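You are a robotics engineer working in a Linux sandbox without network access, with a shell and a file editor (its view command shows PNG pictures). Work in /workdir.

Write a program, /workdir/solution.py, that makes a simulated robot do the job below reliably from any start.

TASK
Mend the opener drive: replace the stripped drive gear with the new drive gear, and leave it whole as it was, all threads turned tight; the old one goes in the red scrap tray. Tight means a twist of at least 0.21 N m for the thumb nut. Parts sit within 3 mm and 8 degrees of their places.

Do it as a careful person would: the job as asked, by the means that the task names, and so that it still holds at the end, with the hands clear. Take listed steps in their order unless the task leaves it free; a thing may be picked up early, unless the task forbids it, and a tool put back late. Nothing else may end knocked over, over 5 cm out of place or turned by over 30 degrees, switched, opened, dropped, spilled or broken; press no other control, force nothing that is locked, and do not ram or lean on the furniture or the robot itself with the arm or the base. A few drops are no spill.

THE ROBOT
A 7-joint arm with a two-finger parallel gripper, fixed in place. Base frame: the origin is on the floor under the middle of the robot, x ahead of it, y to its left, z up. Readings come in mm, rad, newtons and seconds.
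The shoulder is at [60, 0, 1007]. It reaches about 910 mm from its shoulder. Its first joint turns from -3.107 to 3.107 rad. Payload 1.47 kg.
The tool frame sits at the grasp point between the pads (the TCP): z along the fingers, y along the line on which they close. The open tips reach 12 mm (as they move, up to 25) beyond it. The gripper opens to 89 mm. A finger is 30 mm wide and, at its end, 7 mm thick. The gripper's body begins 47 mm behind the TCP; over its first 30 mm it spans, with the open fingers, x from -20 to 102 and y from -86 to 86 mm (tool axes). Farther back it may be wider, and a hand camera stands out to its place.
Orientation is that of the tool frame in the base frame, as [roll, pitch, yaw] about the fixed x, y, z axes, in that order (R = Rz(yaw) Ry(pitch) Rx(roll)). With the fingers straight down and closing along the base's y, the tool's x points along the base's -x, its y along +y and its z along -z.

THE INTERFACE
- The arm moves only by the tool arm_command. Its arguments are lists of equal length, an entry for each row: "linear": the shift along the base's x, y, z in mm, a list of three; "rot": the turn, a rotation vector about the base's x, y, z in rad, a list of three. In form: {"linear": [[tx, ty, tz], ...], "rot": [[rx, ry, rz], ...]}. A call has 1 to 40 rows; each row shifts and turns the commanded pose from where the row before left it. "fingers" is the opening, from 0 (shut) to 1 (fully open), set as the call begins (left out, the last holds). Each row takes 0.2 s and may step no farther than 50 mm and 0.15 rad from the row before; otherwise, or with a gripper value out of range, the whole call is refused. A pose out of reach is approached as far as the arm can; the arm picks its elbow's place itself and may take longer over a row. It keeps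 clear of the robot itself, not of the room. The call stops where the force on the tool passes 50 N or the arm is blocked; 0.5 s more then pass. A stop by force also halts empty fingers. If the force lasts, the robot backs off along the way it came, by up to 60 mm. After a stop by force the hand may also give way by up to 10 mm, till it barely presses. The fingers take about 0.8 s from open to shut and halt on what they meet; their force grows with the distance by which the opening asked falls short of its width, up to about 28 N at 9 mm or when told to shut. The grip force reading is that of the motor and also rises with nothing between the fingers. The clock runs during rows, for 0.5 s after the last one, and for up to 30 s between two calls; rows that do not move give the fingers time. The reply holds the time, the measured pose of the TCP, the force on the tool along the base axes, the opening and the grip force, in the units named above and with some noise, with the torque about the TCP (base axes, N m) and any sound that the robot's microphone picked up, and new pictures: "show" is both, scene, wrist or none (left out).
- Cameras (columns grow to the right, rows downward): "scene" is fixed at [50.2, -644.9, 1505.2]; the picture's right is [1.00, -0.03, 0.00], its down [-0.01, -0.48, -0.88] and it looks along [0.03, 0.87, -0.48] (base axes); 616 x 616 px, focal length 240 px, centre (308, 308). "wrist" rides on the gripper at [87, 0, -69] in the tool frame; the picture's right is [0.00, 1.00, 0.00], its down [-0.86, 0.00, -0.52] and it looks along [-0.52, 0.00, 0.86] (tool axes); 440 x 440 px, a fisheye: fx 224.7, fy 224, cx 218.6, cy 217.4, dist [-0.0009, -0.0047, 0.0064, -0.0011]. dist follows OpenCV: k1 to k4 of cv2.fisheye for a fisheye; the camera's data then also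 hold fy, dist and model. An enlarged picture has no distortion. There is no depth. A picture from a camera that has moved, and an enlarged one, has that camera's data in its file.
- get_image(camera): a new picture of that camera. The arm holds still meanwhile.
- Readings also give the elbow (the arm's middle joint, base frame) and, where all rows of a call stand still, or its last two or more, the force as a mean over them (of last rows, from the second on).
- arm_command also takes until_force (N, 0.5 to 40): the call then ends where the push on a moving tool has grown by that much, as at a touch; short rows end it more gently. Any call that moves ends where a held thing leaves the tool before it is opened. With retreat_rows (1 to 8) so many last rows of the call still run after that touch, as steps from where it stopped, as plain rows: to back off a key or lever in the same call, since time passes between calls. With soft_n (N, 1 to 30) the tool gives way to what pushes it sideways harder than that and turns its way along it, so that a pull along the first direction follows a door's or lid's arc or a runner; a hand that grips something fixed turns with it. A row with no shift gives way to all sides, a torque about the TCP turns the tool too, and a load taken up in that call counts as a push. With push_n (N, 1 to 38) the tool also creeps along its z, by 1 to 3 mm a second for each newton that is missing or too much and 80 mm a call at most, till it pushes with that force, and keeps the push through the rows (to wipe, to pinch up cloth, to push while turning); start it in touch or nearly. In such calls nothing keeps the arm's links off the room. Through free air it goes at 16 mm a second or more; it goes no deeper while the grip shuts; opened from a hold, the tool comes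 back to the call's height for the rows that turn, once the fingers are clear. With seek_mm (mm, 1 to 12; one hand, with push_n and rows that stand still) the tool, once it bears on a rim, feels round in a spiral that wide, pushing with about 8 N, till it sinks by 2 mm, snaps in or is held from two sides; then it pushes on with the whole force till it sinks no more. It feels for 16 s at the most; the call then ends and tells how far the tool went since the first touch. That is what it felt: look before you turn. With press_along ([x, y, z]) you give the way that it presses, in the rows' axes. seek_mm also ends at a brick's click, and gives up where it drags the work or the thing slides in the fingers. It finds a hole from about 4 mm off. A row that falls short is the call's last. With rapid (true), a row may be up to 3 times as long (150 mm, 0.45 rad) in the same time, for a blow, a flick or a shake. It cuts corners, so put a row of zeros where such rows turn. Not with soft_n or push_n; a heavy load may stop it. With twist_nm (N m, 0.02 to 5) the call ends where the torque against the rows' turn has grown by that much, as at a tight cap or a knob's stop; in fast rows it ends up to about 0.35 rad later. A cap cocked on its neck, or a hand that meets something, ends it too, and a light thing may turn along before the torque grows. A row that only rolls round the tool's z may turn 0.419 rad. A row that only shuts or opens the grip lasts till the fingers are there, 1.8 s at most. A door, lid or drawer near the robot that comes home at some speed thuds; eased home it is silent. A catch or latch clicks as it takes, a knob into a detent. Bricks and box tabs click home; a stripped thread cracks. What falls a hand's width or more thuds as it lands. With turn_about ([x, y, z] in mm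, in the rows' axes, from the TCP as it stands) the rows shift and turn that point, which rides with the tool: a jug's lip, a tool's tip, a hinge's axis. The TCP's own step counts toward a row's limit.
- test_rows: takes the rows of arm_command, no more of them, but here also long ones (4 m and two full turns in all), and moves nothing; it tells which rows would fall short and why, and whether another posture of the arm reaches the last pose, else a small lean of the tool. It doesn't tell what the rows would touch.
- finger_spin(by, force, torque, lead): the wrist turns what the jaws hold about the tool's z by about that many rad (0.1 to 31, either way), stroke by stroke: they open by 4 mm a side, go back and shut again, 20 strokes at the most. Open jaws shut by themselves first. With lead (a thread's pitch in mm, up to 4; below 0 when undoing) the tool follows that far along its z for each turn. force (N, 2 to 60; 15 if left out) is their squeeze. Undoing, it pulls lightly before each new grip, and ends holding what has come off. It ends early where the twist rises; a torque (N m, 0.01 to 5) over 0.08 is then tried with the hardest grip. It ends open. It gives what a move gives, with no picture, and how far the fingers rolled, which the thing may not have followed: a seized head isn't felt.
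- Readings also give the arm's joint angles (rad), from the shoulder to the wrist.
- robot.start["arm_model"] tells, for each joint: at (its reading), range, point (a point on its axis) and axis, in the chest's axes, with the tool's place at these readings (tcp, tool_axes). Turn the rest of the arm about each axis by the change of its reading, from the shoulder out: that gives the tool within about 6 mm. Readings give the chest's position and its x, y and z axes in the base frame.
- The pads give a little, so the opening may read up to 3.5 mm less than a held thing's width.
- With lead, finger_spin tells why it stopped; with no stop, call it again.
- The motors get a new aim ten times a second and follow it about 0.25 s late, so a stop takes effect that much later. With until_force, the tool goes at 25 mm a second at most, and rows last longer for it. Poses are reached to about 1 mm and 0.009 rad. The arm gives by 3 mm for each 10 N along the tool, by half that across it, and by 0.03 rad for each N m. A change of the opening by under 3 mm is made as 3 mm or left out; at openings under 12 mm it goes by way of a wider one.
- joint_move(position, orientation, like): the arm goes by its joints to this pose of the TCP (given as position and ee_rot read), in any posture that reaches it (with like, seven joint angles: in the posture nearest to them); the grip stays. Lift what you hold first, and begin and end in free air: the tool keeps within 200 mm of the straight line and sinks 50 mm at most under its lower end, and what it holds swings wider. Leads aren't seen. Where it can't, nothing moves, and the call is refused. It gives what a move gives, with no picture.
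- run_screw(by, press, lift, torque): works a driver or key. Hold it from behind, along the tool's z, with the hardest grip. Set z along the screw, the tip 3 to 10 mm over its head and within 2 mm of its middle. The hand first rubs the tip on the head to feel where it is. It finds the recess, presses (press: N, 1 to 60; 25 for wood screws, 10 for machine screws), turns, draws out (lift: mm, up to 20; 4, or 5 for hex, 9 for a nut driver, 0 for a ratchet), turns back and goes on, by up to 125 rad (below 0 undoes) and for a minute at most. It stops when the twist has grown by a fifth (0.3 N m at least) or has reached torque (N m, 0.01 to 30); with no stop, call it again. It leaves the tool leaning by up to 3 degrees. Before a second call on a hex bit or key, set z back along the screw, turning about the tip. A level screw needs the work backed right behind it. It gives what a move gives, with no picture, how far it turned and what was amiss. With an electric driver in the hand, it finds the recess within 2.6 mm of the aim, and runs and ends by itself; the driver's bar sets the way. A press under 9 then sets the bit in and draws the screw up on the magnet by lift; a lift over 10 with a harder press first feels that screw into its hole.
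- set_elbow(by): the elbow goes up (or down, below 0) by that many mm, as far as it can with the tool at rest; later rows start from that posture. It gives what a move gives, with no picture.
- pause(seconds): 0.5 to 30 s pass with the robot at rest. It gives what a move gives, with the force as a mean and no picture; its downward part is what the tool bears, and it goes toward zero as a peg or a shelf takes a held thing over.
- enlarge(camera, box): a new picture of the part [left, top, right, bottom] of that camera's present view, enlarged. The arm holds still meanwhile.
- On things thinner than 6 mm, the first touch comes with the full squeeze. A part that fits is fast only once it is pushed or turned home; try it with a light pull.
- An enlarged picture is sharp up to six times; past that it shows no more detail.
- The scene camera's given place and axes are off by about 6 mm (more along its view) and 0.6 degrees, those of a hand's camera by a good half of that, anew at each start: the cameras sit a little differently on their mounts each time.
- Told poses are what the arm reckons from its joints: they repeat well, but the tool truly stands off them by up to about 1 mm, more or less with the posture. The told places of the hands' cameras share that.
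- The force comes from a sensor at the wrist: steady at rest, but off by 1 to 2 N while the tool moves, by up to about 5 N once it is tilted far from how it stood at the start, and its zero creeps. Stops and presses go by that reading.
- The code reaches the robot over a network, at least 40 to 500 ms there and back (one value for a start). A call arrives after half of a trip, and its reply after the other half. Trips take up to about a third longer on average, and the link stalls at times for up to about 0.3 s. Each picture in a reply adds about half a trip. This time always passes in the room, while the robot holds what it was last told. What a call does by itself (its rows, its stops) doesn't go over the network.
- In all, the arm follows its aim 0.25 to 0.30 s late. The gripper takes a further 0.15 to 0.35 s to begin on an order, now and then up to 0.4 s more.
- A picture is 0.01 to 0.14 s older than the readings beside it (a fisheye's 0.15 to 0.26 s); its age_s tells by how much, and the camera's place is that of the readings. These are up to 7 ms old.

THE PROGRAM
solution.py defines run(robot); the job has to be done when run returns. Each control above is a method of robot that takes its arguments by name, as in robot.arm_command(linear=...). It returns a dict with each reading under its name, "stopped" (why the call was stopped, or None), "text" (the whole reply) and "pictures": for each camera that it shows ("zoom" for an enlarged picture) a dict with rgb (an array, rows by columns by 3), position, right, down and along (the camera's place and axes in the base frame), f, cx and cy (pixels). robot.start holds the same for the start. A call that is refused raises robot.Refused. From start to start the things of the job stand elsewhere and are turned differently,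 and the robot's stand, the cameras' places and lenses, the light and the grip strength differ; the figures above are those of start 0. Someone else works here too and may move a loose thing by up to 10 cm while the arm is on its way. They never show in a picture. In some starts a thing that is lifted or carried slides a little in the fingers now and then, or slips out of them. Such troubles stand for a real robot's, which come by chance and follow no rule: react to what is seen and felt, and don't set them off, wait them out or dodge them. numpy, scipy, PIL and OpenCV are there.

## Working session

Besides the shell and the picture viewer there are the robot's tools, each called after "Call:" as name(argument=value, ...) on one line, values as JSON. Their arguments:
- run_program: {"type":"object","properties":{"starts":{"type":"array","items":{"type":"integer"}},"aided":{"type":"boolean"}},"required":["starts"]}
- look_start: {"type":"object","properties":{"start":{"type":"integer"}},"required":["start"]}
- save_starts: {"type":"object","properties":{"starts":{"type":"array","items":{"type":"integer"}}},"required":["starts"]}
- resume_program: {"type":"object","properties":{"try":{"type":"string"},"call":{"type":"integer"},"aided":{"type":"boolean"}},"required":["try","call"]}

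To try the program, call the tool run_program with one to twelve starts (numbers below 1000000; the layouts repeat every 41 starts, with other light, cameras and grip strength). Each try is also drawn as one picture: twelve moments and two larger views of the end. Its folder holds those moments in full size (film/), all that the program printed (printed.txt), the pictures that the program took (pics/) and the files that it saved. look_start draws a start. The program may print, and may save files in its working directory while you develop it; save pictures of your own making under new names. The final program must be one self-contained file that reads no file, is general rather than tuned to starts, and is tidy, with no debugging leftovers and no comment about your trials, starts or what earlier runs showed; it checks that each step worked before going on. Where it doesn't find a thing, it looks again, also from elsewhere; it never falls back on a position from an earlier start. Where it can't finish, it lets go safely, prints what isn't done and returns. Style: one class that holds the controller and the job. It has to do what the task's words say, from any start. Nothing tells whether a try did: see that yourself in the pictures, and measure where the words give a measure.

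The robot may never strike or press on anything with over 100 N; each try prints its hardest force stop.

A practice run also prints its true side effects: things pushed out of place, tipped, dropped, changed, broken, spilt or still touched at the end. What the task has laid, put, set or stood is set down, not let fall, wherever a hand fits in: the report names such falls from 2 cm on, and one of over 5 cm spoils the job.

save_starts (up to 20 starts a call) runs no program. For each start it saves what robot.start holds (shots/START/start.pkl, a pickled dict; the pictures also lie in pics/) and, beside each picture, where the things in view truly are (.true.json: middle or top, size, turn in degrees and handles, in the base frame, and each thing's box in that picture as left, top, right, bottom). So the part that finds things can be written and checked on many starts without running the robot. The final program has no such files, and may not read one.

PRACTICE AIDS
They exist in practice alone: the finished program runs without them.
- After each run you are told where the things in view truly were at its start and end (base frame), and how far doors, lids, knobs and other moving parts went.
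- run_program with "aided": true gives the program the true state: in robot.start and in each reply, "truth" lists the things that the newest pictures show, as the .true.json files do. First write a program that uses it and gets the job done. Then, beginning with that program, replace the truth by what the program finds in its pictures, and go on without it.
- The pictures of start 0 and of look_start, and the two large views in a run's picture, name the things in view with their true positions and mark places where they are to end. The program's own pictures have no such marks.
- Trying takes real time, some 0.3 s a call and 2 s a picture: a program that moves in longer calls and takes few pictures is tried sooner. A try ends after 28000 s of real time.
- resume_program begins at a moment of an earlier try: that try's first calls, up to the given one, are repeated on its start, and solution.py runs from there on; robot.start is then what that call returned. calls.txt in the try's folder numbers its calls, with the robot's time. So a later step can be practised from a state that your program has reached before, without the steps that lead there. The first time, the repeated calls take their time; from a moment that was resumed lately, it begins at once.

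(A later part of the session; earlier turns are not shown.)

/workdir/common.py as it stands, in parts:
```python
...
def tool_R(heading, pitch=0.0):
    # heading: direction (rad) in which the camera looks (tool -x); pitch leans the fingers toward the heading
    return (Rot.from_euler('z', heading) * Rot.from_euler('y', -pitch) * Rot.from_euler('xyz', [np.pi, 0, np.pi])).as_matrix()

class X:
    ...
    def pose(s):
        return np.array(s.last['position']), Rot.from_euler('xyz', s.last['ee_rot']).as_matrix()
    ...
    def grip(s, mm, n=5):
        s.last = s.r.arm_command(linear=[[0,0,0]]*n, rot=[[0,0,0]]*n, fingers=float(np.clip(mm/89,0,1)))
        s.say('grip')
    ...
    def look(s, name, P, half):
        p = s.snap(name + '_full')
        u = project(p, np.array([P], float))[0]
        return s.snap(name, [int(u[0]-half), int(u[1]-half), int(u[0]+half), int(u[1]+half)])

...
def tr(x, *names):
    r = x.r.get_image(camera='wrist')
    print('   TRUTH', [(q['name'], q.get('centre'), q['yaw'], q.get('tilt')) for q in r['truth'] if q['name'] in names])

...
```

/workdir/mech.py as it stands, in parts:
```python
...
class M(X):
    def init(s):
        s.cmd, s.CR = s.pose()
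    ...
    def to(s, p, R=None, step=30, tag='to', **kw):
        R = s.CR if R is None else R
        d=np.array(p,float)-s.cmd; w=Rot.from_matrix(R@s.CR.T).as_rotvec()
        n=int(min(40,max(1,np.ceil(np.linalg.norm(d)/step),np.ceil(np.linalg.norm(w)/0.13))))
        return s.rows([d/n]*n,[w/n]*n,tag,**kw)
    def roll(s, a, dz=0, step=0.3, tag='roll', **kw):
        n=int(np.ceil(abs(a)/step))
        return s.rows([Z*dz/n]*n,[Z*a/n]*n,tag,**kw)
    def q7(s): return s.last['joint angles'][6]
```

```bash
cd /workdir; head -100 runs/013_start1/printed.txt | cut -c1-190 | sed 's/stopped in row//'; cat common.py mech.py > solution.py; cat >> solution.py <<'E'

def run(robot):
    x = M(robot)
    R = tool_R(-np.pi/2)
    C = np.array([650.,10,0])
    x.last = robot.pause(seconds=0.5)
    x.cmd=C+Z*935; x.CR=R
    def take(p, w, R=R):
        x.grip(w+12)
        x.to([p[0],p[1],905], R)
        x.to(p, R)
        x.grip(0)
        x.to(np.array([p[0],p[1],905]), step=4)
    def put(name, z0, z1, off, w, R=R):
        x.to(C+Z*z0+off, R)
        x.to(C+Z*(z1-4)+off, step=2, until_force=6, tag='INS')
        tr(x,name)
        while x.pose()[0][2]>z1+1.5:
            z=x.pose()[0][2]
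            x.to(C+Z*(z1-4)+off, step=1, until_force=6, tag='INS')
            tr(x,name)
            if z-x.pose()[0][2]<0.5 or x.last['force'][2]>15: break
    put('new drive gear', 920, 835, np.array([1.2,0,0]), 28, tool_R(-np.pi/2+0.3))
    for i in range(10):
        x.roll(-0.04, step=0.02); tr(x,'new drive gear')
    x.to(C+Z*832, step=1, until_force=6, tag='INS'); tr(x,'new drive gear')
    for i in range(4):
        x.roll(-0.03, step=0.015); tr(x,'new drive gear')
    x.grip(40); tr(x,'new drive gear')
    x.to(C+Z*905,R)
    take(np.array([505,161,769.]),22)
    put('bronze bushing', 905, 851, np.array([1.2,0,0]), 22)
    x.grip(34); tr(x,'bronze bushing')
    x.to(C+Z*905,R)
    take(np.array([641,-170,765.5]),36)
    put('shaft bracket', 905, 850.5, np.array([0,1.2,0]), 36)
    x.grip(48); tr(x,'shaft bracket')
    x.to(C+Z*905,R)
    take(np.array([505,111,767]),32)
    put('limit gear', 905, 863, np.array([0,1.2,0]), 32)
    x.grip(44); tr(x,'limit gear')
    x.to(C+Z*905,R)
    take(np.array([505,60,766.5]),30)
    x.to(C+Z*905,R)
    x.roll(x.q7()+2.0)
    x.to(C+Z*897)
    x.to(C+Z*880, step=1, until_force=5, tag='INS'); tr(x,'thumb nut')
    x.look('nut_on', C+Z*866, 60)
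E
```

```text
grip t 5.0 p [650.5, 10.2, 980.0] r [-3.14, -0.004, 1.572] F [-0.1, 0.0, 0.0] T [0.0, -0.02, -0.01] w 41.6 ff 0.2 stop None
roll t 8.0 p [649.9, 10.6, 979.4] r [3.14, -0.002, -1.963] F [0.2, 0.6, -0.1] T [-0.09, 0.02, 0.01] w 41.6 ff 0.1 stop None
to t 9.4 p [649.7, 10.0, 878.8] r [-3.141, 0.003, -1.963] F [-0.1, -0.8, 0.1] T [0.12, -0.01, -0.01] w 41.6 ff 0.1 stop None
grip t 11.8 p [649.8, 9.9, 878.2] r [3.141, 0.001, -1.96] F [1.6, -0.6, -0.1] T [0.04, -0.09, -0.05] w 29.5 ff 27.9 stop None
roll t 12.6 p [649.7, 9.9, 878.2] r [3.142, 0.001, -1.939] F [-0.1, -0.1, 0.1] T [-0.01, -0.04, -0.15] w 29.5 ff 27.8 stop None
roll t 13.4 p [649.8, 9.9, 878.1] r [3.142, 0.001, -1.908] F [-0.1, 0.1, 0.2] T [-0.02, -0.02, -0.09] w 29.5 ff 27.6 stop None
roll t 14.2 p [649.8, 9.8, 878.1] r [3.14, 0.002, -1.88] F [-0.8, 0.3, 0.5] T [-0.05, 0.0, -0.04] w 29.3 ff 27.9 stop None
roll t 15.1 p [649.7, 9.7, 878.1] r [-3.142, 0.002, -1.855] F [0.0, 0.2, 0.2] T [-0.01, 0.01, -0.22] w 29.3 ff 27.6 stop None
roll t 15.9 p [649.7, 9.5, 878.1] r [3.14, 0.002, -1.824] F [-0.2, 0.1, -0.1] T [0.0, -0.04, -0.31] w 28.8 ff 27.8 stop None
pull t 16.7 p [649.7, 9.5, 878.1] r [3.138, 0.0, -1.821] F [-2.3, -0.7, 0.0] T [0.0, 0.24, -0.12] w 28.8 ff 28.0 stop None
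roll t 20.3 p [649.6, 10.4, 878.9] r [3.14, -0.002, 1.906] F [-2.6, 1.3, -4.7] T [0.02, -0.09, -0.01] w 29.3 ff 28.0 stop None
   TRUTH [('thumb nut', [650.0, 10.0, 859.0], 123.0, 0)]
test t 22.1 p [649.6, 10.4, 878.9] r [3.14, -0.003, 1.901] F [-2.9, 1.4, 0.1] T [0.0, 0.06, 0.02] w 29.3 ff 28.3 stop  6: the force on the tool changed by as much as was asked;
grip t 24.1 p [650.2, 9.7, 878.9] r [3.14, -0.003, 1.901] F [-0.1, 0.0, 0.0] T [0.0, 0.0, 0.01] w 42.4 ff 0.0 stop None
to t 24.9 p [650.3, 9.7, 879.9] r [3.14, -0.003, 1.901] F [0.4, 0.2, 0.3] T [-0.04, 0.06, 0.01] w 42.4 ff 0.1 stop None
roll t 27.6 p [650.0, 9.9, 879.5] r [3.14, 0.001, -1.89] F [0.3, -0.1, 0.0] T [0.02, 0.05, 0.0] w 42.4 ff 0.0 stop None
grip t 29.8 p [649.9, 9.9, 879.6] r [3.14, 0.001, -1.887] F [-1.6, 0.4, 0.4] T [0.02, 0.02, 0.01] w 29.5 ff 27.6 stop None
pull t 31.4 p [649.9, 9.9, 879.6] r [3.14, 0.001, -1.887] F [1.0, 0.3, -2.1] T [0.02, 0.03, 0.01] w 29.5 ff 28.0 stop None
roll t 34.6 p [649.7, 10.3, 880.4] r [3.14, 0.0, 1.892] F [-0.1, 0.0, -3.1] T [0.05, -0.03, -0.03] w 29.5 ff 28.3 stop None
   TRUTH [('thumb nut', [650.0, 10.0, 860.0], -21.0, 0)]
test t 36.1 p [649.7, 10.3, 880.4] r [3.138, 0.0, 1.894] F [-2.2, 0.0, -0.3] T [0.02, 0.0, 0.03] w 29.5 ff 27.7 stop  4: the force on the tool changed by as much as was asked; 
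grip t 38.9 p [649.5, 10.1, 879.1] r [3.14, 0.0, 1.894] F [-0.5, -0.3, 0.0] T [0.05, -0.07, 0.0] w 41.6 ff 0.0 stop None
to t 39.7 p [649.6, 10.1, 879.2] r [3.138, 0.0, 1.894] F [-0.3, 0.0, 0.0] T [0.0, -0.04, 0.0] w 41.6 ff 0.1 stop None
roll t 42.4 p [650.0, 9.3, 879.6] r [-3.138, 0.002, -1.887] F [-0.4, -0.2, 0.2] T [0.02, -0.05, 0.01] w 41.6 ff 0.0 stop None
grip t 44.4 p [649.7, 9.8, 879.5] r [-3.14, 0.002, -1.883] F [-0.7, -0.3, 0.1] T [0.06, -0.02, 0.0] w 30.0 ff 28.2 stop None
pull t 46.0 p [649.7, 9.8, 879.5] r [-3.14, 0.002, -1.883] F [0.8, -0.2, -2.3] T [0.04, -0.08, 0.01] w 30.0 ff 28.0 stop None
roll t 49.2 p [649.9, 10.5, 880.1] r [-3.14, -0.004, 1.902] F [-1.1, 1.6, -4.9] T [-0.05, 0.16, 0.01] w 30.0 ff 27.9 stop None
   TRUTH [('thumb nut', [650.0, 10.0, 861.0], -164.0, 0)]
test t 51.3 p [649.9, 10.4, 880.2] r [-3.14, -0.004, 1.902] F [-3.1, 1.3, 0.0] T [0.05, 0.08, 0.01] w 30.0 ff 27.8 stop  6: the force on the tool changed by as much as was aske
grip t 54.1 p [650.0, 9.8, 879.4] r [-3.14, -0.004, 1.902] F [-0.2, -0.2, 0.1] T [0.03, -0.03, 0.0] w 42.0 ff 0.0 stop None
to t 54.9 p [650.1, 9.9, 880.6] r [-3.14, -0.004, 1.902] F [0.0, -0.3, 0.0] T [0.04, 0.0, -0.01] w 42.0 ff 0.0 stop None
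roll t 57.5 p [649.6, 9.8, 880.2] r [3.14, 0.003, -1.887] F [-0.4, -0.4, 0.0] T [0.04, -0.03, 0.0] w 42.0 ff 0.0 stop None
grip t 59.5 p [649.8, 10.2, 880.4] r [3.14, 0.003, -1.885] F [-0.2, 0.2, 0.1] T [-0.02, 0.01, -0.01] w 30.0 ff 27.7 stop None
pull t 61.1 p [649.8, 10.2, 880.4] r [3.14, 0.003, -1.885] F [1.2, 0.0, -2.4] T [-0.01, -0.02, -0.01] w 30.0 ff 28.2 stop None
roll t 64.3 p [649.9, 9.8, 881.3] r [-3.142, 0.0, 1.904] F [-0.4, 0.2, -3.5] T [0.02, -0.04, -0.02] w 30.0 ff 27.3 stop None
   TRUTH [('thumb nut', [650.0, 10.0, 861.0], 53.0, 0)]
test t 65.9 p [649.9, 9.8, 881.3] r [-3.142, 0.002, 1.902] F [-2.3, -0.1, -0.1] T [0.03, -0.03, 0.03] w 30.0 ff 27.6 stop  4: the force on the tool changed by as much as was as
grip t 68.7 p [649.7, 10.0, 880.2] r [-3.142, 0.0, 1.902] F [-0.3, -0.2, 0.0] T [0.02, -0.03, 0.0] w 42.0 ff 0.0 stop None
to t 69.5 p [649.8, 10.1, 881.0] r [-3.142, 0.002, 1.902] F [-0.1, 0.0, 0.1] T [0.0, -0.02, 0.0] w 42.0 ff 0.0 stop None
roll t 72.1 p [650.6, 9.9, 881.4] r [3.142, 0.003, -1.881] F [-0.6, 0.1, 0.4] T [-0.01, -0.09, 0.0] w 42.0 ff 0.0 stop None
grip t 74.1 p [650.0, 10.1, 881.2] r [3.14, 0.003, -1.88] F [-0.8, 0.1, 0.2] T [0.02, 0.0, -0.01] w 29.3 ff 28.5 stop None
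pull t 75.7 p [649.9, 10.1, 881.2] r [3.14, 0.003, -1.88] F [1.0, 0.0, -2.3] T [0.01, -0.04, -0.02] w 29.3 ff 28.5 stop None
roll t 79.0 p [649.8, 9.9, 881.8] r [3.142, -0.002, 1.904] F [0.1, 0.2, -5.8] T [0.01, 0.0, -0.02] w 29.3 ff 28.2 stop None
   TRUTH [('thumb nut', [650.0, 10.0, 862.0], -90.0, 0)]
test t 80.8 p [649.8, 10.0, 881.8] r [3.142, 0.0, 1.903] F [-2.8, -0.1, 0.2] T [0.01, 0.09, -0.01] w 29.3 ff 28.0 stop  6: the force on the tool changed by as much as was asked
grip t 83.6 p [649.9, 10.0, 881.0] r [3.142, 0.0, 1.903] F [-0.1, -0.1, 0.1] T [0.02, -0.02, 0.0] w 41.6 ff 0.2 stop None
to t 84.4 p [649.9, 10.0, 882.3] r [3.142, 0.0, 1.903] F [-0.3, -0.1, 0.2] T [0.01, -0.04, -0.01] w 41.6 ff 0.1 stop None
roll t 87.0 p [649.4, 10.4, 882.2] r [3.142, 0.004, -1.878] F [-0.1, 0.0, 0.1] T [0.0, -0.01, 0.01] w 41.6 ff 0.1 stop None
grip t 89.1 p [649.7, 9.8, 882.1] r [3.14, 0.003, -1.88] F [-1.5, 0.1, 0.0] T [0.03, 0.01, 0.03] w 29.3 ff 28.6 stop None
pull t 90.7 p [649.7, 9.8, 882.1] r [3.14, 0.003, -1.88] F [1.0, -0.2, -2.4] T [0.04, -0.02, 0.03] w 29.3 ff 28.2 stop None
roll t 93.9 p [649.6, 10.3, 882.8] r [3.141, 0.0, 1.901] F [-0.5, 0.1, -6.2] T [0.04, -0.03, 0.0] w 29.3 ff 27.6 stop None
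   TRUTH [('thumb nut', [650.0, 10.0, 863.0], 126.0, 0)]
test t 95.7 p [649.6, 10.4, 882.8] r [3.141, 0.0, 1.901] F [-3.3, 0.0, -0.1] T [0.02, 0.0, 0.01] w 29.3 ff 27.9 stop  6: the force on the tool changed by as much as was asked; 
grip t 98.5 p [649.9, 10.3, 882.7] r [3.14, 0.0, 1.901] F [-0.1, 0.2, 0.2] T [-0.02, -0.02, 0.01] w 42.4 ff 0.0 stop None
to t 99.3 p [650.1, 9.6, 883.7] r [3.14, 0.0, 1.901] F [-0.2, -0.2, 0.0] T [0.03, -0.03, 0.01] w 42.4 ff 0.0 stop None
roll t 102.2 p [649.7, 10.2, 883.4] r [3.142, 0.003, -1.878] F [-0.2, -0.1, 0.0] T [0.01, -0.01, 0.0] w 42.4 ff 0.1 stop None
grip t 104.4 p [649.6, 9.8, 883.3] r [3.14, 0.003, -1.878] F [-0.6, -0.1, 0.2] T [0.03, 0.01, 0.01] w 29.5 ff 28.0 stop None
pull t 106.0 p [649.6, 9.8, 883.3] r [3.14, 0.003, -1.878] F [0.9, -0.1, -2.4] T [0.01, -0.06, 0.01] w 29.5 ff 28.3 stop None
roll t 109.2 p [649.6, 10.5, 884.3] r [-3.141, 0.002, 1.902] F [-0.5, 0.0, -3.3] T [0.05, -0.04, -0.02] w 29.5 ff 28.5 stop None
   TRUTH [('thumb nut', [650.0, 10.0, 864.0], -17.0, 0)]
test t 110.8 p [649.6, 10.4, 884.3] r [3.14, 0.002, 1.904] F [-2.6, 0.4, -1.5] T [0.07, 0.06, 0.02] w 29.5 ff 28.0 stop  5: the force on the tool changed by as much as was aske
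grip t 113.6 p [650.0, 9.7, 882.8] r [-3.141, 0.002, 1.904] F [-0.4, -0.1, 0.1] T [0.01, -0.05, 0.0] w 42.0 ff 0.0 stop None
to t 114.4 p [649.8, 10.5, 884.3] r [3.14, 0.002, 1.904] F [-0.2, -0.2, -0.1] T [0.03, -0.02, 0.0] w 42.0 ff 0.0 stop None
roll t 117.1 p [650.1, 10.1, 883.7] r [3.14, -0.002, -1.878] F [-0.7, -0.1, -0.2] T [0.01, -0.1, 0.0] w 42.0 ff 0.1 stop None
grip t 119.3 p [650.0, 10.1, 883.7] r [3.138, 0.0, -1.88] F [-3.2, 0.4, 0.7] T [0.04, -0.03, 0.0] w 30.0 ff 28.0 stop None
pull t 120.9 p [649.9, 10.1, 883.7] r [3.14, 0.0, -1.88] F [0.9, -0.1, -2.1] T [0.03, 0.0, 0.0] w 30.0 ff 28.4 stop None
roll t 124.1 p [649.6, 10.1, 884.4] r [3.14, -0.002, 1.906] F [-0.3, 0.2, -6.1] T [0.01, -0.04, -0.01] w 30.0 ff 28.0 stop None
   TRUTH [('thumb nut', [650.0, 10.0, 865.0], -160.0, 0)]
test t 126.0 p [649.6, 10.1, 884.4] r [3.14, 0.0, 1.906] F [-2.7, -0.1, -0.3] T [0.02, 0.08, 0.04] w 30.0 ff 27.9 stop  6: the force on the tool changed by as much as was asked
grip t 128.8 p [649.7, 10.3, 883.3] r [3.14, 0.0, 1.906] F [-0.2, 0.0, -0.1] T [0.0, -0.03, 0.0] w 42.0 ff 0.2 stop None
to t 129.6 p [649.4, 10.2, 884.9] r [3.14, 0.0, 1.906] F [-0.2, -0.3, -0.2] T [0.05, -0.02, 0.0] w 42.0 ff 0.0 stop None
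roll t 132.2 p [649.8, 11.3, 884.2] r [3.139, -0.002, -1.88] F [-0.1, 0.5, 0.0] T [-0.04, -0.01, -0.01] w 42.0 ff 0.1 stop None
grip t 134.3 p [649.7, 10.3, 885.1] r [3.141, 0.0, -1.88] F [-1.9, 0.2, 0.2] T [0.04, -0.03, -0.02] w 29.5 ff 28.2 stop None
pull t 135.9 p [649.7, 10.3, 885.1] r [3.141, 0.0, -1.88] F [0.8, -0.1, -2.4] T [0.03, -0.06, -0.01] w 29.5 ff 27.7 stop None
roll t 139.1 p [649.8, 10.2, 886.0] r [-3.14, 0.0, 1.911] F [0.0, 0.1, -3.7] T [0.01, 0.01, -0.03] w 29.5 ff 27.6 stop None
   TRUTH [('thumb nut', [650.0, 10.0, 866.0], 57.0, 0)]
test t 140.6 p [649.8, 10.2, 885.9] r [-3.14, 0.0, 1.911] F [-2.1, -0.2, -0.4] T [0.02, 0.03, 0.0] w 29.5 ff 28.1 stop  4: the force on the tool changed by as much as was asked
grip t 143.4 p [650.1, 10.1, 884.8] r [-3.14, 0.0, 1.911] F [-0.1, 0.0, -0.2] T [0.01, -0.01, 0.0] w 41.6 ff 0.0 stop None
to t 144.2 p [649.9, 10.0, 885.9] r [3.141, 0.0, 1.911] F [-0.2, 0.2, 0.0] T [-0.03, -0.02, 0.0] w 41.6 ff 0.0 stop None
roll t 146.8 p [650.5, 9.7, 885.8] r [3.141, 0.004, -1.879] F [0.2, 0.2, -0.3] T [-0.02, 0.03, 0.01] w 41.6 ff 0.1 stop None
grip t 149.1 p [650.0, 10.2, 885.7] r [3.14, 0.004, -1.876] F [-2.0, 0.5, 0.0] T [0.01, 0.06, 0.01] w 28.8 ff 28.0 stop None
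pull t 150.7 p [649.9, 10.1, 885.6] r [3.14, 0.004, -1.876] F [1.0, 0.1, -2.4] T [0.01, -0.01, 0.01] w 28.8 ff 27.5 stop None
roll t 153.9 p [649.8, 10.1, 886.7] r [-3.142, 0.002, 1.901] F [0.4, 0.2, -5.8] T [0.0, -0.05, -0.03] w 28.8 ff 27.5 stop None
   TRUTH [('thumb nut', [650.0, 10.0, 867.0], -86.0, 0)]
test t 155.8 p [649.8, 10.1, 886.7] r [-3.142, 0.004, 1.901] F [-3.0, 0.0, -0.1] T [0.0, 0.03, 0.01] w 28.8 ff 28.2 stop  6: the force on the tool changed by as much as was ask
grip t 158.6 p [650.0, 10.0, 885.6] r [-3.142, 0.004, 1.901] F [-0.2, 0.0, -0.1] T [0.01, -0.02, 0.0] w 42.4 ff 0.1 stop None
to t 159.4 p [650.0, 10.2, 886.5] r [-3.142, 0.004, 1.901] F [-0.3, -0.1, -0.1] T [0.01, -0.03, 0.0] w 42.4 ff 0.3 stop None
roll t 162.0 p [649.8, 9.8, 885.9] r [3.141, 0.002, -1.881] F [0.0, 0.6, -0.2] T [-0.08, 0.0, -0.01] w 42.4 ff 0.0 stop None
grip t 164.2 p [649.9, 10.2, 886.1] r [-3.141, 0.002, -1.874] F [0.2, -0.1, 0.0] T [0.0, 0.02, 0.01] w 29.5 ff 28.0 stop None
pull t 165.8 p [649.9, 10.2, 886.1] r [-3.141, 0.002, -1.874] F [1.0, 0.2, -2.5] T [-0.04, -0.04, 0.01] w 29.5 ff 27.4 stop None
roll t 169.1 p [650.2, 9.8, 890.1] r [-3.141, 0.002, 1.909] F [-0.2, 0.0, -0.6] T [0.0, -0.02, 0.01] w 29.3 ff 27.8 stop None
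   TRUTH [('thumb nut', [650.0, 10.0, 871.0], 126.0, 0)]
test t 171.8 p [649.7, 9.6, 891.2] r [-3.141, 0.002, 1.909] F [-0.4, -0.1, -0.4] T [0.02, -0.05, -0.01] w 29.3 ff 27.4 stop None
to t 173.4 p [649.8, 10.1, 912.8] r [-3.14, 0.002, 1.909] F [-0.5, 0.0, -0.3] T [0.0, -0.07, -0.01] w 29.3 ff 28.1 stop None
roll t 175.0 p [650.0, 10.1, 912.3] r [3.141, 0.0, 1.686] F [-0.1, -0.1, -0.7] T [0.02, -0.02, 0.0] w 29.3 ff 28.2 stop None
to t 175.8 p [650.2, 10.0, 904.1] r [-3.141, 0.0, 1.574] F [-0.2, 0.0, -0.6] T [0.0, -0.03, 0.0] w 29.3 ff 28.0 stop None
to t 177.6 p [504.5, 60.0, 904.6] r [3.14, 0.0, 1.574] F [-0.1, -0.1, -0.7] T [0.01, 0.0, 0.0] w 29.3 ff 28.1 stop None
to t 179.2 p [504.8, 59.8, 773.1] r [-3.141, 0.0, 1.576] F [-0.1, -0.2, -0.7] T [0.05, 0.0, 0.0] w 29.3 ff 27.5 stop None
to t 182.0 p [504.6, 60.1, 765.4] r [-3.141, 0.0, 1.574] F [0.0, -0.2, 0.0] T [0.02, -0.03, 0.0] w 29.3 ff 27.6 stop  11: the force on the tool changed by as much as was asked;
grip t 184.0 p [504.6, 60.1, 765.4] r [-3.141, 0.0, 1.574] F [-0.3, 0.0, 0.3] T [0.01, -0.04, 0.01] w 44.4 ff 0.0 stop None
```

Call:
resume_program(try="runs/013_start1", call=155, aided=true)

```text
start 1: the program ran to its end; ended at 432 s after 92 calls; force stops 0; side effects: og nut is still touched; picture: runs/014_start1/film.png
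truly, at the start (base frame, mm): new drive gear middle [530.0, -29.0, 758.0], turned 78.0 degrees; shaft bracket middle [650.0, 10.0, 830.0], turned -90.0 degrees; limit gear middle [650.0, 10.0, 844.0], turned -90.0 degrees; thumb nut middle [650.0, 10.0, 858.0], turned -90.0 degrees; stripped drive gear middle [650.0, 10.0, 804.0], turned -90.0 degrees; scrap top [618.0, 247.0, 744.0], turned -84.0 degrees
truly, at the end (base frame, mm): new drive gear middle [650.0, 10.0, 804.0], turned 90.0 degrees; shaft bracket middle [650.0, 11.0, 830.0], turned -90.0 degrees; limit gear middle [650.0, 11.0, 844.0], turned -90.0 degrees; thumb nut middle [650.0, 10.0, 867.0], turned 136.0 degrees; stripped drive gear middle [618.0, 248.0, 762.0], turned -90.0 degrees; scrap top [618.0, 247.0, 744.0], turned -84.0 degrees; red scrap tray middle [618.0, 247.0, 755.0], turned -84.0 degrees; leaflet middle [949.0, 56.0, 873.0], turned -100.0 degrees
, -0.05, 0.01] w 43.5 ff 0.0 stop None
to t 389.1 p [505.4, 110.9, 767.0] r [-3.142, 0.002, 1.569] F [-0.2, 0.2, -0.3] T [-0.04, -0.03, -0.01] w 43.5 ff 0.0 stop None
grip t 391.3 p [504.9, 111.0, 767.4] r [3.14, 0.002, 1.569] F [-0.5, 0.0, -0.3] T [0.01, -0.05, 0.0] w 32.1 ff 27.5 stop None
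to t 398.9 p [504.9, 111.4, 902.9] r [3.14, 0.002, 1.569] F [-0.7, -0.2, -0.8] T [0.04, -0.09, 0.01] w 32.1 ff 27.8 stop None
to t 400.7 p [650.1, 11.1, 903.4] r [3.14, 0.0, 1.569] F [-0.6, 0.1, 0.3] T [0.0, -0.08, 0.01] w 32.1 ff 27.6 stop None
INS t 405.9 p [650.0, 10.6, 863.4] r [3.14, 0.002, 1.571] F [-1.0, -1.3, 0.2] T [0.01, -0.04, 0.01] w 32.1 ff 27.8 stop stopped in row 23: the force on the tool changed by as much as was asked; the commanded pose now lies on the row's line, as far along as the tool got
   TRUTH [('limit gear', [650.0, 11.0, 844.0], -90.0, 0)]
grip t 408.0 p [650.2, 11.5, 863.7] r [3.14, 0.002, 1.571] F [-0.7, -0.3, -0.4] T [0.05, -0.1, 0.01] w 44.0 ff 0.1 stop None
   TRUTH [('limit gear', [650.0, 11.0, 844.0], -90.0, 0)]
to t 409.1 p [650.1, 10.6, 905.3] r [3.14, 0.002, 1.571] F [-0.7, -0.2, -0.5] T [0.03, -0.08, 0.01] w 44.0 ff 0.0 stop None
grip t 410.8 p [650.2, 10.8, 905.2] r [3.14, 0.002, 1.571] F [-0.7, -0.1, -0.2] T [0.01, -0.08, 0.01] w 40.7 ff 0.2 stop None
to t 412.6 p [504.3, 60.0, 904.4] r [3.136, 0.002, 1.571] F [-0.7, -0.6, -0.4] T [0.09, -0.08, 0.01] w 40.7 ff 0.0 stop None
to t 414.2 p [505.2, 60.0, 766.2] r [3.14, 0.002, 1.569] F [-0.4, 0.0, -0.1] T [0.02, -0.04, 0.01] w 40.7 ff 0.0 stop None
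grip t 416.4 p [504.8, 59.9, 766.1] r [3.14, 0.002, 1.569] F [-0.5, -0.3, -0.3] T [0.04, -0.07, 0.0] w 29.3 ff 27.9 stop None
to t 424.0 p [505.1, 60.2, 906.4] r [3.14, 0.002, 1.569] F [-0.6, -0.2, -0.9] T [0.03, -0.07, 0.0] w 29.3 ff 27.9 stop None
to t 425.9 p [650.5, 10.2, 906.7] r [3.14, 0.002, 1.571] F [-0.6, -0.2, -0.7] T [0.04, -0.09, 0.01] w 29.3 ff 27.7 stop None
roll t 426.9 p [650.2, 10.2, 906.2] r [3.14, 0.002, 2.084] F [-0.6, 0.0, -0.9] T [0.0, -0.08, 0.0] w 29.3 ff 27.9 stop None
to t 427.7 p [650.7, 10.3, 898.7] r [3.138, 0.001, 2.082] F [-0.4, -0.1, -1.0] T [0.01, -0.05, 0.01] w 29.3 ff 27.5 stop None
INS t 431.5 p [649.7, 9.9, 887.2] r [3.14, 0.001, 2.082] F [-0.7, -0.3, -0.2] T [0.03, -0.07, 0.01] w 29.3 ff 28.3 stop stopped in row 16: the force on the tool changed by as much as was asked; the commanded pose now lies on the row's line, as far along as the tool got
   TRUTH [('thumb nut', [650.0, 10.0, 867.0], 136.0, 0)]
```

```bash
cd /workdir; grep -vE "^to " runs/014_start1/printed.txt | head -70 | cut -c1-150 | sed 's/stopped in row//'; cat common.py mech.py > solution.py; cat >> solution.py <<'E'

def run(robot):
    x = M(robot)
    C = np.array([650.,10,0])
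    x.last = robot.pause(seconds=0.5)
    x.init()
    z=887.2
    for k in range(14):
        x.to(C+Z*(z-1.3), tag='press')
        a=x.q7()-2.0
        x.roll(a, a*1.5/2/np.pi, step=0.15, twist_nm=0.15)
        print(x.last['text'].split('\n')[-1])
        tr(x,'thumb nut')
        if x.last['stopped']: break
        z+=a*1.5/2/np.pi
        x.to(x.cmd+Z*3, step=0.5, until_force=8, tag='test')
        x.grip(42)
        x.init()
        x.to(C+Z*z, tool_R(np.arctan2(-x.CR[1,0],-x.CR[0,0])))
        x.roll(x.q7()+2.0, step=0.4)
        x.grip(0)
    for i in range(25):
        x.roll(-0.03, step=0.03, tag='tight')
        tr(x,'thumb nut')
        print([l for l in x.last['text'].split('\n') if 'sound' in l or 'hear' in l])
E
```

```text
INS t 294.2 p [650.7, 10.0, 898.5] r [3.141, 0.0, 1.873] F [-0.1, 0.0, -1.3] T [0.01, -0.01, 0.0] w 28.0 ff 28.0 stop  13: the force on 
   TRUTH [('new drive gear', [651.0, 10.0, 868.0], 107.0, 0)]
INS t 296.5 p [650.5, 10.0, 890.8] r [3.141, 0.0, 1.873] F [-1.2, 0.2, -1.2] T [-0.02, -0.07, 0.01] w 28.0 ff 28.0 stop  8: the force on
   TRUTH [('new drive gear', [651.0, 10.0, 860.0], 107.0, 0)]
INS t 302.3 p [650.2, 10.1, 856.5] r [3.14, 0.002, 1.873] F [-1.4, 0.3, -1.2] T [0.01, -0.04, 0.02] w 28.0 ff 27.9 stop  25: the force o
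   TRUTH [('new drive gear', [651.0, 10.0, 826.0], 107.0, 0)]
INS t 306.6 p [650.3, 10.0, 841.6] r [3.14, 0.002, 1.873] F [-1.0, 0.6, -0.4] T [-0.03, -0.04, 0.02] w 28.0 ff 27.7 stop  18: the force 
   TRUTH [('new drive gear', [651.0, 10.0, 811.0], 107.0, 0)]
INS t 307.9 p [650.3, 10.0, 841.6] r [3.141, 0.002, 1.873] F [-0.8, 0.2, -0.6] T [-0.02, -0.02, 0.01] w 28.0 ff 27.6 stop  3: the force 
   TRUTH [('new drive gear', [650.0, 10.0, 811.0], 107.0, 0)]
roll t 309.1 p [650.5, 10.1, 841.4] r [-3.134, 0.0, 1.835] F [-4.4, 0.6, 0.8] T [0.01, 0.02, 0.0] w 28.0 ff 27.8 stop None
   TRUTH [('new drive gear', [650.0, 10.0, 811.0], 105.0, 0)]
roll t 310.4 p [650.5, 10.0, 841.2] r [-3.135, -0.005, 1.794] F [-4.3, 0.8, 0.5] T [0.0, 0.0, 0.0] w 28.0 ff 28.1 stop None
   TRUTH [('new drive gear', [650.0, 10.0, 811.0], 103.0, 1)]
roll t 311.5 p [650.2, 10.0, 841.0] r [-3.136, -0.003, 1.754] F [-4.2, 0.7, 0.2] T [0.0, 0.01, 0.0] w 28.0 ff 28.3 stop None
   TRUTH [('new drive gear', [650.0, 10.0, 810.0], 101.0, 0)]
roll t 312.7 p [650.1, 10.0, 840.9] r [-3.14, -0.002, 1.716] F [-3.5, 0.3, -0.8] T [0.01, -0.03, 0.01] w 28.0 ff 28.0 stop None
   TRUTH [('new drive gear', [650.0, 10.0, 810.0], 98.0, 0)]
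roll t 313.9 p [650.1, 10.0, 840.8] r [-3.14, -0.002, 1.67] F [-3.6, 0.8, -1.0] T [0.07, -0.03, 0.01] w 28.0 ff 27.2 stop None
   TRUTH [('new drive gear', [650.0, 10.0, 810.0], 96.0, 0)]
roll t 315.1 p [650.1, 10.2, 840.9] r [3.14, 0.0, 1.63] F [-1.8, -0.1, -1.4] T [0.03, -0.04, 0.01] w 28.0 ff 28.3 stop None
   TRUTH [('new drive gear', [651.0, 10.0, 810.0], 94.0, 0)]
roll t 316.3 p [650.1, 9.9, 841.2] r [-3.135, -0.002, 1.595] F [-5.3, 0.9, -1.6] T [0.01, -0.02, 0.01] w 28.0 ff 27.8 stop None
   TRUTH [('new drive gear', [650.0, 10.0, 810.0], 92.0, 1)]
roll t 317.4 p [650.2, 10.2, 841.5] r [-3.14, -0.003, 1.548] F [-3.2, 1.0, -1.1] T [0.03, 0.01, 0.0] w 28.0 ff 27.9 stop None
   TRUTH [('new drive gear', [651.0, 10.0, 811.0], 89.0, 0)]
roll t 318.5 p [650.2, 9.9, 841.5] r [-3.138, -0.005, 1.513] F [-3.8, 0.8, -0.9] T [0.05, 0.0, 0.0] w 28.0 ff 28.3 stop None
   TRUTH [('new drive gear', [650.0, 10.0, 811.0], 87.0, 0)]
roll t 319.6 p [650.2, 10.1, 841.4] r [-3.138, 0.0, 1.475] F [-3.2, 1.0, -2.1] T [0.04, -0.03, 0.01] w 28.0 ff 27.7 stop None
   TRUTH [('new drive gear', [651.0, 10.0, 811.0], 85.0, 0)]
INS t 321.6 p [650.4, 10.2, 839.8] r [-3.138, 0.002, 1.475] F [-1.5, 0.3, -0.7] T [0.02, -0.01, 0.02] w 28.0 ff 27.7 stop  6: the force 
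   TRUTH [('new drive gear', [650.0, 10.0, 809.0], 85.0, 0)]
roll t 322.8 p [650.3, 9.8, 839.9] r [-3.133, -0.002, 1.443] F [-3.2, 1.2, 0.2] T [0.02, -0.01, 0.03] w 28.0 ff 28.5 stop None
   TRUTH [('new drive gear', [650.0, 10.0, 809.0], 83.0, 1)]
roll t 323.9 p [650.2, 9.9, 840.2] r [-3.134, 0.0, 1.414] F [-4.0, 0.4, 1.0] T [0.09, 0.15, 0.04] w 28.0 ff 27.8 stop None
   TRUTH [('new drive gear', [650.0, 10.0, 809.0], 81.0, 1)]
roll t 325.0 p [650.2, 10.0, 840.2] r [-3.135, 0.002, 1.386] F [-4.1, 0.6, 0.8] T [0.05, 0.13, 0.05] w 28.0 ff 28.1 stop None
   TRUTH [('new drive gear', [650.0, 10.0, 810.0], 80.0, 1)]
roll t 326.1 p [650.4, 10.0, 840.7] r [-3.131, 0.002, 1.353] F [-4.9, 0.4, 2.4] T [0.07, 0.16, 0.1] w 28.0 ff 27.6 stop None
   TRUTH [('new drive gear', [650.0, 10.0, 810.0], 78.0, 1)]
grip t 328.7 p [650.4, 10.0, 840.7] r [-3.131, 0.002, 1.353] F [-0.1, -0.1, -0.3] T [0.01, -0.01, 0.01] w 40.0 ff 0.1 stop None
   TRUTH [('new drive gear', [650.0, 10.0, 804.0], 90.0, 0)]
grip t 332.0 p [649.4, 10.2, 904.9] r [3.138, 0.002, 1.569] F [-0.4, -0.3, -0.4] T [0.05, -0.05, 0.0] w 34.4 ff 0.0 stop None
grip t 338.0 p [505.0, 161.0, 768.7] r [3.138, 0.002, 1.569] F [-0.4, -0.1, -0.4] T [0.01, -0.06, 0.0] w 21.6 ff 28.3 stop None
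INS t 351.3 p [651.4, 9.7, 880.4] r [3.14, 0.002, 1.569] F [-0.6, -0.1, 0.2] T [0.02, -0.05, 0.01] w 21.6 ff 28.0 stop  15: the force on
   TRUTH [('bronze bushing', [652.0, 9.0, 859.0], -98.0, 0)]
INS t 353.1 p [651.4, 9.7, 880.4] r [3.14, 0.002, 1.569] F [-0.4, -0.1, 0.3] T [0.02, -0.01, 0.01] w 21.6 ff 27.3 stop  5: the force on 
   TRUTH [('bronze bushing', [652.0, 9.0, 859.0], -98.0, 0)]
grip t 355.4 p [651.4, 9.7, 880.4] r [3.14, 0.002, 1.569] F [-0.3, -0.2, -0.1] T [0.03, -0.02, 0.01] w 33.6 ff 0.1 stop None
   TRUTH [('bronze bushing', [650.0, 10.0, 829.0], -94.0, 0)]
grip t 358.3 p [650.4, 10.3, 904.9] r [3.14, 0.002, 1.569] F [-0.2, -0.3, -0.3] T [0.05, -0.02, 0.01] w 47.6 ff 0.1 stop None
grip t 364.2 p [640.7, -169.8, 765.2] r [-3.142, 0.002, 1.569] F [-0.4, -0.3, -0.6] T [0.07, -0.03, 0.01] w 36.0 ff 27.7 stop None
INS t 380.6 p [650.2, 10.9, 849.7] r [3.14, 0.002, 1.569] F [-0.6, -0.1, -0.1] T [0.04, -0.08, 0.01] w 36.0 ff 27.9 stop  30: the force 
   TRUTH [('shaft bracket', [651.0, 11.0, 830.0], -90.0, 0)]
grip t 382.8 p [650.2, 10.9, 849.7] r [-3.142, 0.002, 1.569] F [-0.4, -0.2, -0.1] T [0.03, -0.04, 0.0] w 47.6 ff 0.1 stop None
   TRUTH [('shaft bracket', [650.0, 11.0, 830.0], -90.0, 0)]
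grip t 385.5 p [649.8, 10.2, 904.8] r [3.14, 0.002, 1.569] F [-0.3, -0.2, -0.4] T [0.04, -0.03, 0.01] w 43.5 ff 0.1 stop None
grip t 391.3 p [504.9, 111.0, 767.4] r [3.14, 0.002, 1.569] F [-0.5, 0.0, -0.3] T [0.01, -0.05, 0.0] w 32.1 ff 27.5 stop None
INS t 405.9 p [650.0, 10.6, 863.4] r [3.14, 0.002, 1.571] F [-1.0, -1.3, 0.2] T [0.01, -0.04, 0.01] w 32.1 ff 27.8 stop  23: the force o
   TRUTH [('limit gear', [650.0, 11.0, 844.0], -90.0, 0)]
grip t 408.0 p [650.2, 11.5, 863.7] r [3.14, 0.002, 1.571] F [-0.7, -0.3, -0.4] T [0.05, -0.1, 0.01] w 44.0 ff 0.1 stop None
   TRUTH [('limit gear', [650.0, 11.0, 844.0], -90.0, 0)]
grip t 410.8 p [650.2, 10.8, 905.2] r [3.14, 0.002, 1.571] F [-0.7, -0.1, -0.2] T [0.01, -0.08, 0.01] w 40.7 ff 0.2 stop None
grip t 416.4 p [504.8, 59.9, 766.1] r [3.14, 0.002, 1.569] F [-0.5, -0.3, -0.3] T [0.04, -0.07, 0.0] w 29.3 ff 27.9 stop None
roll t 426.9 p [650.2, 10.2, 906.2] r [3.14, 0.002, 2.084] F [-0.6, 0.0, -0.9] T [0.0, -0.08, 0.0] w 29.3 ff 27.9 stop None
INS t 431.5 p [649.7, 9.9, 887.2] r [3.14, 0.001, 2.082] F [-0.7, -0.3, -0.2] T [0.03, -0.07, 0.01] w 29.3 ff 28.3 stop  16: the force o
   TRUTH [('thumb nut', [650.0, 10.0, 867.0], 136.0, 0)]
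```

Call:
resume_program(try="runs/014_start1", call=247, aided=true)

```text
start 1: the program ran to its end; ended at 599 s after 118 calls; force stops 0; side effects: og nut is still touched; picture: runs/015_start1/film.png
truly, at the start (base frame, mm): new drive gear middle [530.0, -29.0, 758.0], turned 78.0 degrees; shaft bracket middle [650.0, 10.0, 830.0], turned -90.0 degrees; limit gear middle [650.0, 10.0, 844.0], turned -90.0 degrees; thumb nut middle [650.0, 10.0, 858.0], turned -90.0 degrees; stripped drive gear middle [650.0, 10.0, 804.0], turned -90.0 degrees; scrap top [618.0, 247.0, 744.0], turned -84.0 degrees
truly, at the end (base frame, mm): new drive gear middle [650.0, 10.0, 804.0], turned 90.0 degrees; shaft bracket middle [650.0, 11.0, 830.0], turned -90.0 degrees; limit gear middle [650.0, 11.0, 844.0], turned -90.0 degrees; thumb nut middle [650.0, 10.0, 860.0], turned -53.0 degrees; stripped drive gear middle [618.0, 248.0, 762.0], turned -90.0 degrees; scrap top [618.0, 247.0, 744.0], turned -84.0 degrees; red scrap tray middle [618.0, 247.0, 755.0], turned -84.0 degrees; leaflet middle [949.0, 56.0, 873.0], turned -100.0 degrees

   TRUTH [('thumb nut', [650.0, 10.0, 860.0], -31.0, 0)]
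[]
tight t 587.4 p [640.8, 1.9, 882.5] r [-3.131, -0.017, 0.719] F [-11.6, 2.0, 3.2] T [0.12, 0.14, 0.15] w 29.3 ff 27.4 stop None
   TRUTH [('thumb nut', [650.0, 10.0, 860.0], -33.0, 0)]
[]
tight t 588.4 p [640.5, 2.1, 882.5] r [-3.131, -0.017, 0.69] F [-13.0, 2.7, 3.6] T [0.16, 0.13, 0.17] w 29.3 ff 27.5 stop None
   TRUTH [('thumb nut', [650.0, 10.0, 860.0], -34.0, 0)]
[]
tight t 589.3 p [640.2, 2.5, 882.5] r [-3.131, -0.016, 0.658] F [-13.0, 2.8, 3.5] T [0.13, 0.13, 0.17] w 29.3 ff 28.1 stop None
   TRUTH [('thumb nut', [650.0, 10.0, 860.0], -36.0, 0)]
[]
tight t 590.2 p [640.0, 2.8, 882.5] r [-3.13, -0.016, 0.625] F [-13.1, 2.6, 3.5] T [0.14, 0.12, 0.16] w 29.3 ff 28.0 stop None
   TRUTH [('thumb nut', [650.0, 10.0, 860.0], -38.0, 0)]
[]
tight t 591.2 p [639.8, 3.0, 882.5] r [-3.13, -0.016, 0.597] F [-14.5, 3.6, 4.1] T [0.09, 0.11, 0.17] w 29.3 ff 28.3 stop None
   TRUTH [('thumb nut', [650.0, 10.0, 860.0], -40.0, 0)]
[]
tight t 592.1 p [639.6, 3.3, 882.5] r [-3.128, -0.016, 0.564] F [-14.5, 3.4, 4.2] T [0.14, 0.16, 0.17] w 29.3 ff 28.2 stop None
   TRUTH [('thumb nut', [650.0, 10.0, 860.0], -42.0, 0)]
[]
tight t 593.0 p [639.5, 3.5, 882.5] r [-3.126, -0.016, 0.539] F [-14.5, 3.5, 4.1] T [0.12, 0.12, 0.18] w 29.3 ff 27.9 stop None
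   TRUTH [('thumb nut', [650.0, 10.0, 860.0], -43.0, 0)]
[]
tight t 594.0 p [639.4, 4.0, 882.4] r [-3.122, -0.014, 0.506] F [-15.5, 4.0, 4.7] T [0.31, 0.26, 0.18] w 29.3 ff 28.4 stop None
   TRUTH [('thumb nut', [650.0, 10.0, 860.0], -45.0, 0)]
[]
tight t 595.0 p [639.2, 4.4, 882.4] r [-3.122, -0.014, 0.473] F [-15.7, 4.3, 5.0] T [0.27, 0.23, 0.18] w 29.3 ff 28.0 stop None
   TRUTH [('thumb nut', [650.0, 10.0, 860.0], -47.0, 0)]
[]
tight t 595.9 p [639.2, 4.7, 882.4] r [-3.122, -0.014, 0.45] F [-17.0, 5.2, 5.2] T [0.28, 0.26, 0.19] w 29.3 ff 27.6 stop None
   TRUTH [('thumb nut', [650.0, 10.0, 860.0], -48.0, 0)]
[]
tight t 596.8 p [639.0, 5.0, 882.4] r [-3.123, -0.012, 0.419] F [-17.2, 5.0, 5.2] T [0.28, 0.22, 0.19] w 29.3 ff 28.0 stop None
   TRUTH [('thumb nut', [650.0, 10.0, 860.0], -50.0, 0)]
[]
tight t 597.8 p [639.1, 5.0, 882.3] r [-3.122, -0.011, 0.384] F [-17.2, 5.2, 5.2] T [0.29, 0.24, 0.19] w 29.3 ff 27.8 stop None
   TRUTH [('thumb nut', [650.0, 10.0, 860.0], -52.0, 0)]
[]
tight t 598.7 p [639.0, 5.2, 882.3] r [-3.122, -0.01, 0.363] F [-16.1, 6.2, 5.1] T [0.29, 0.27, 0.19] w 29.3 ff 28.5 stop None
   TRUTH [('thumb nut', [650.0, 10.0, 860.0], -53.0, 0)]
[]
```

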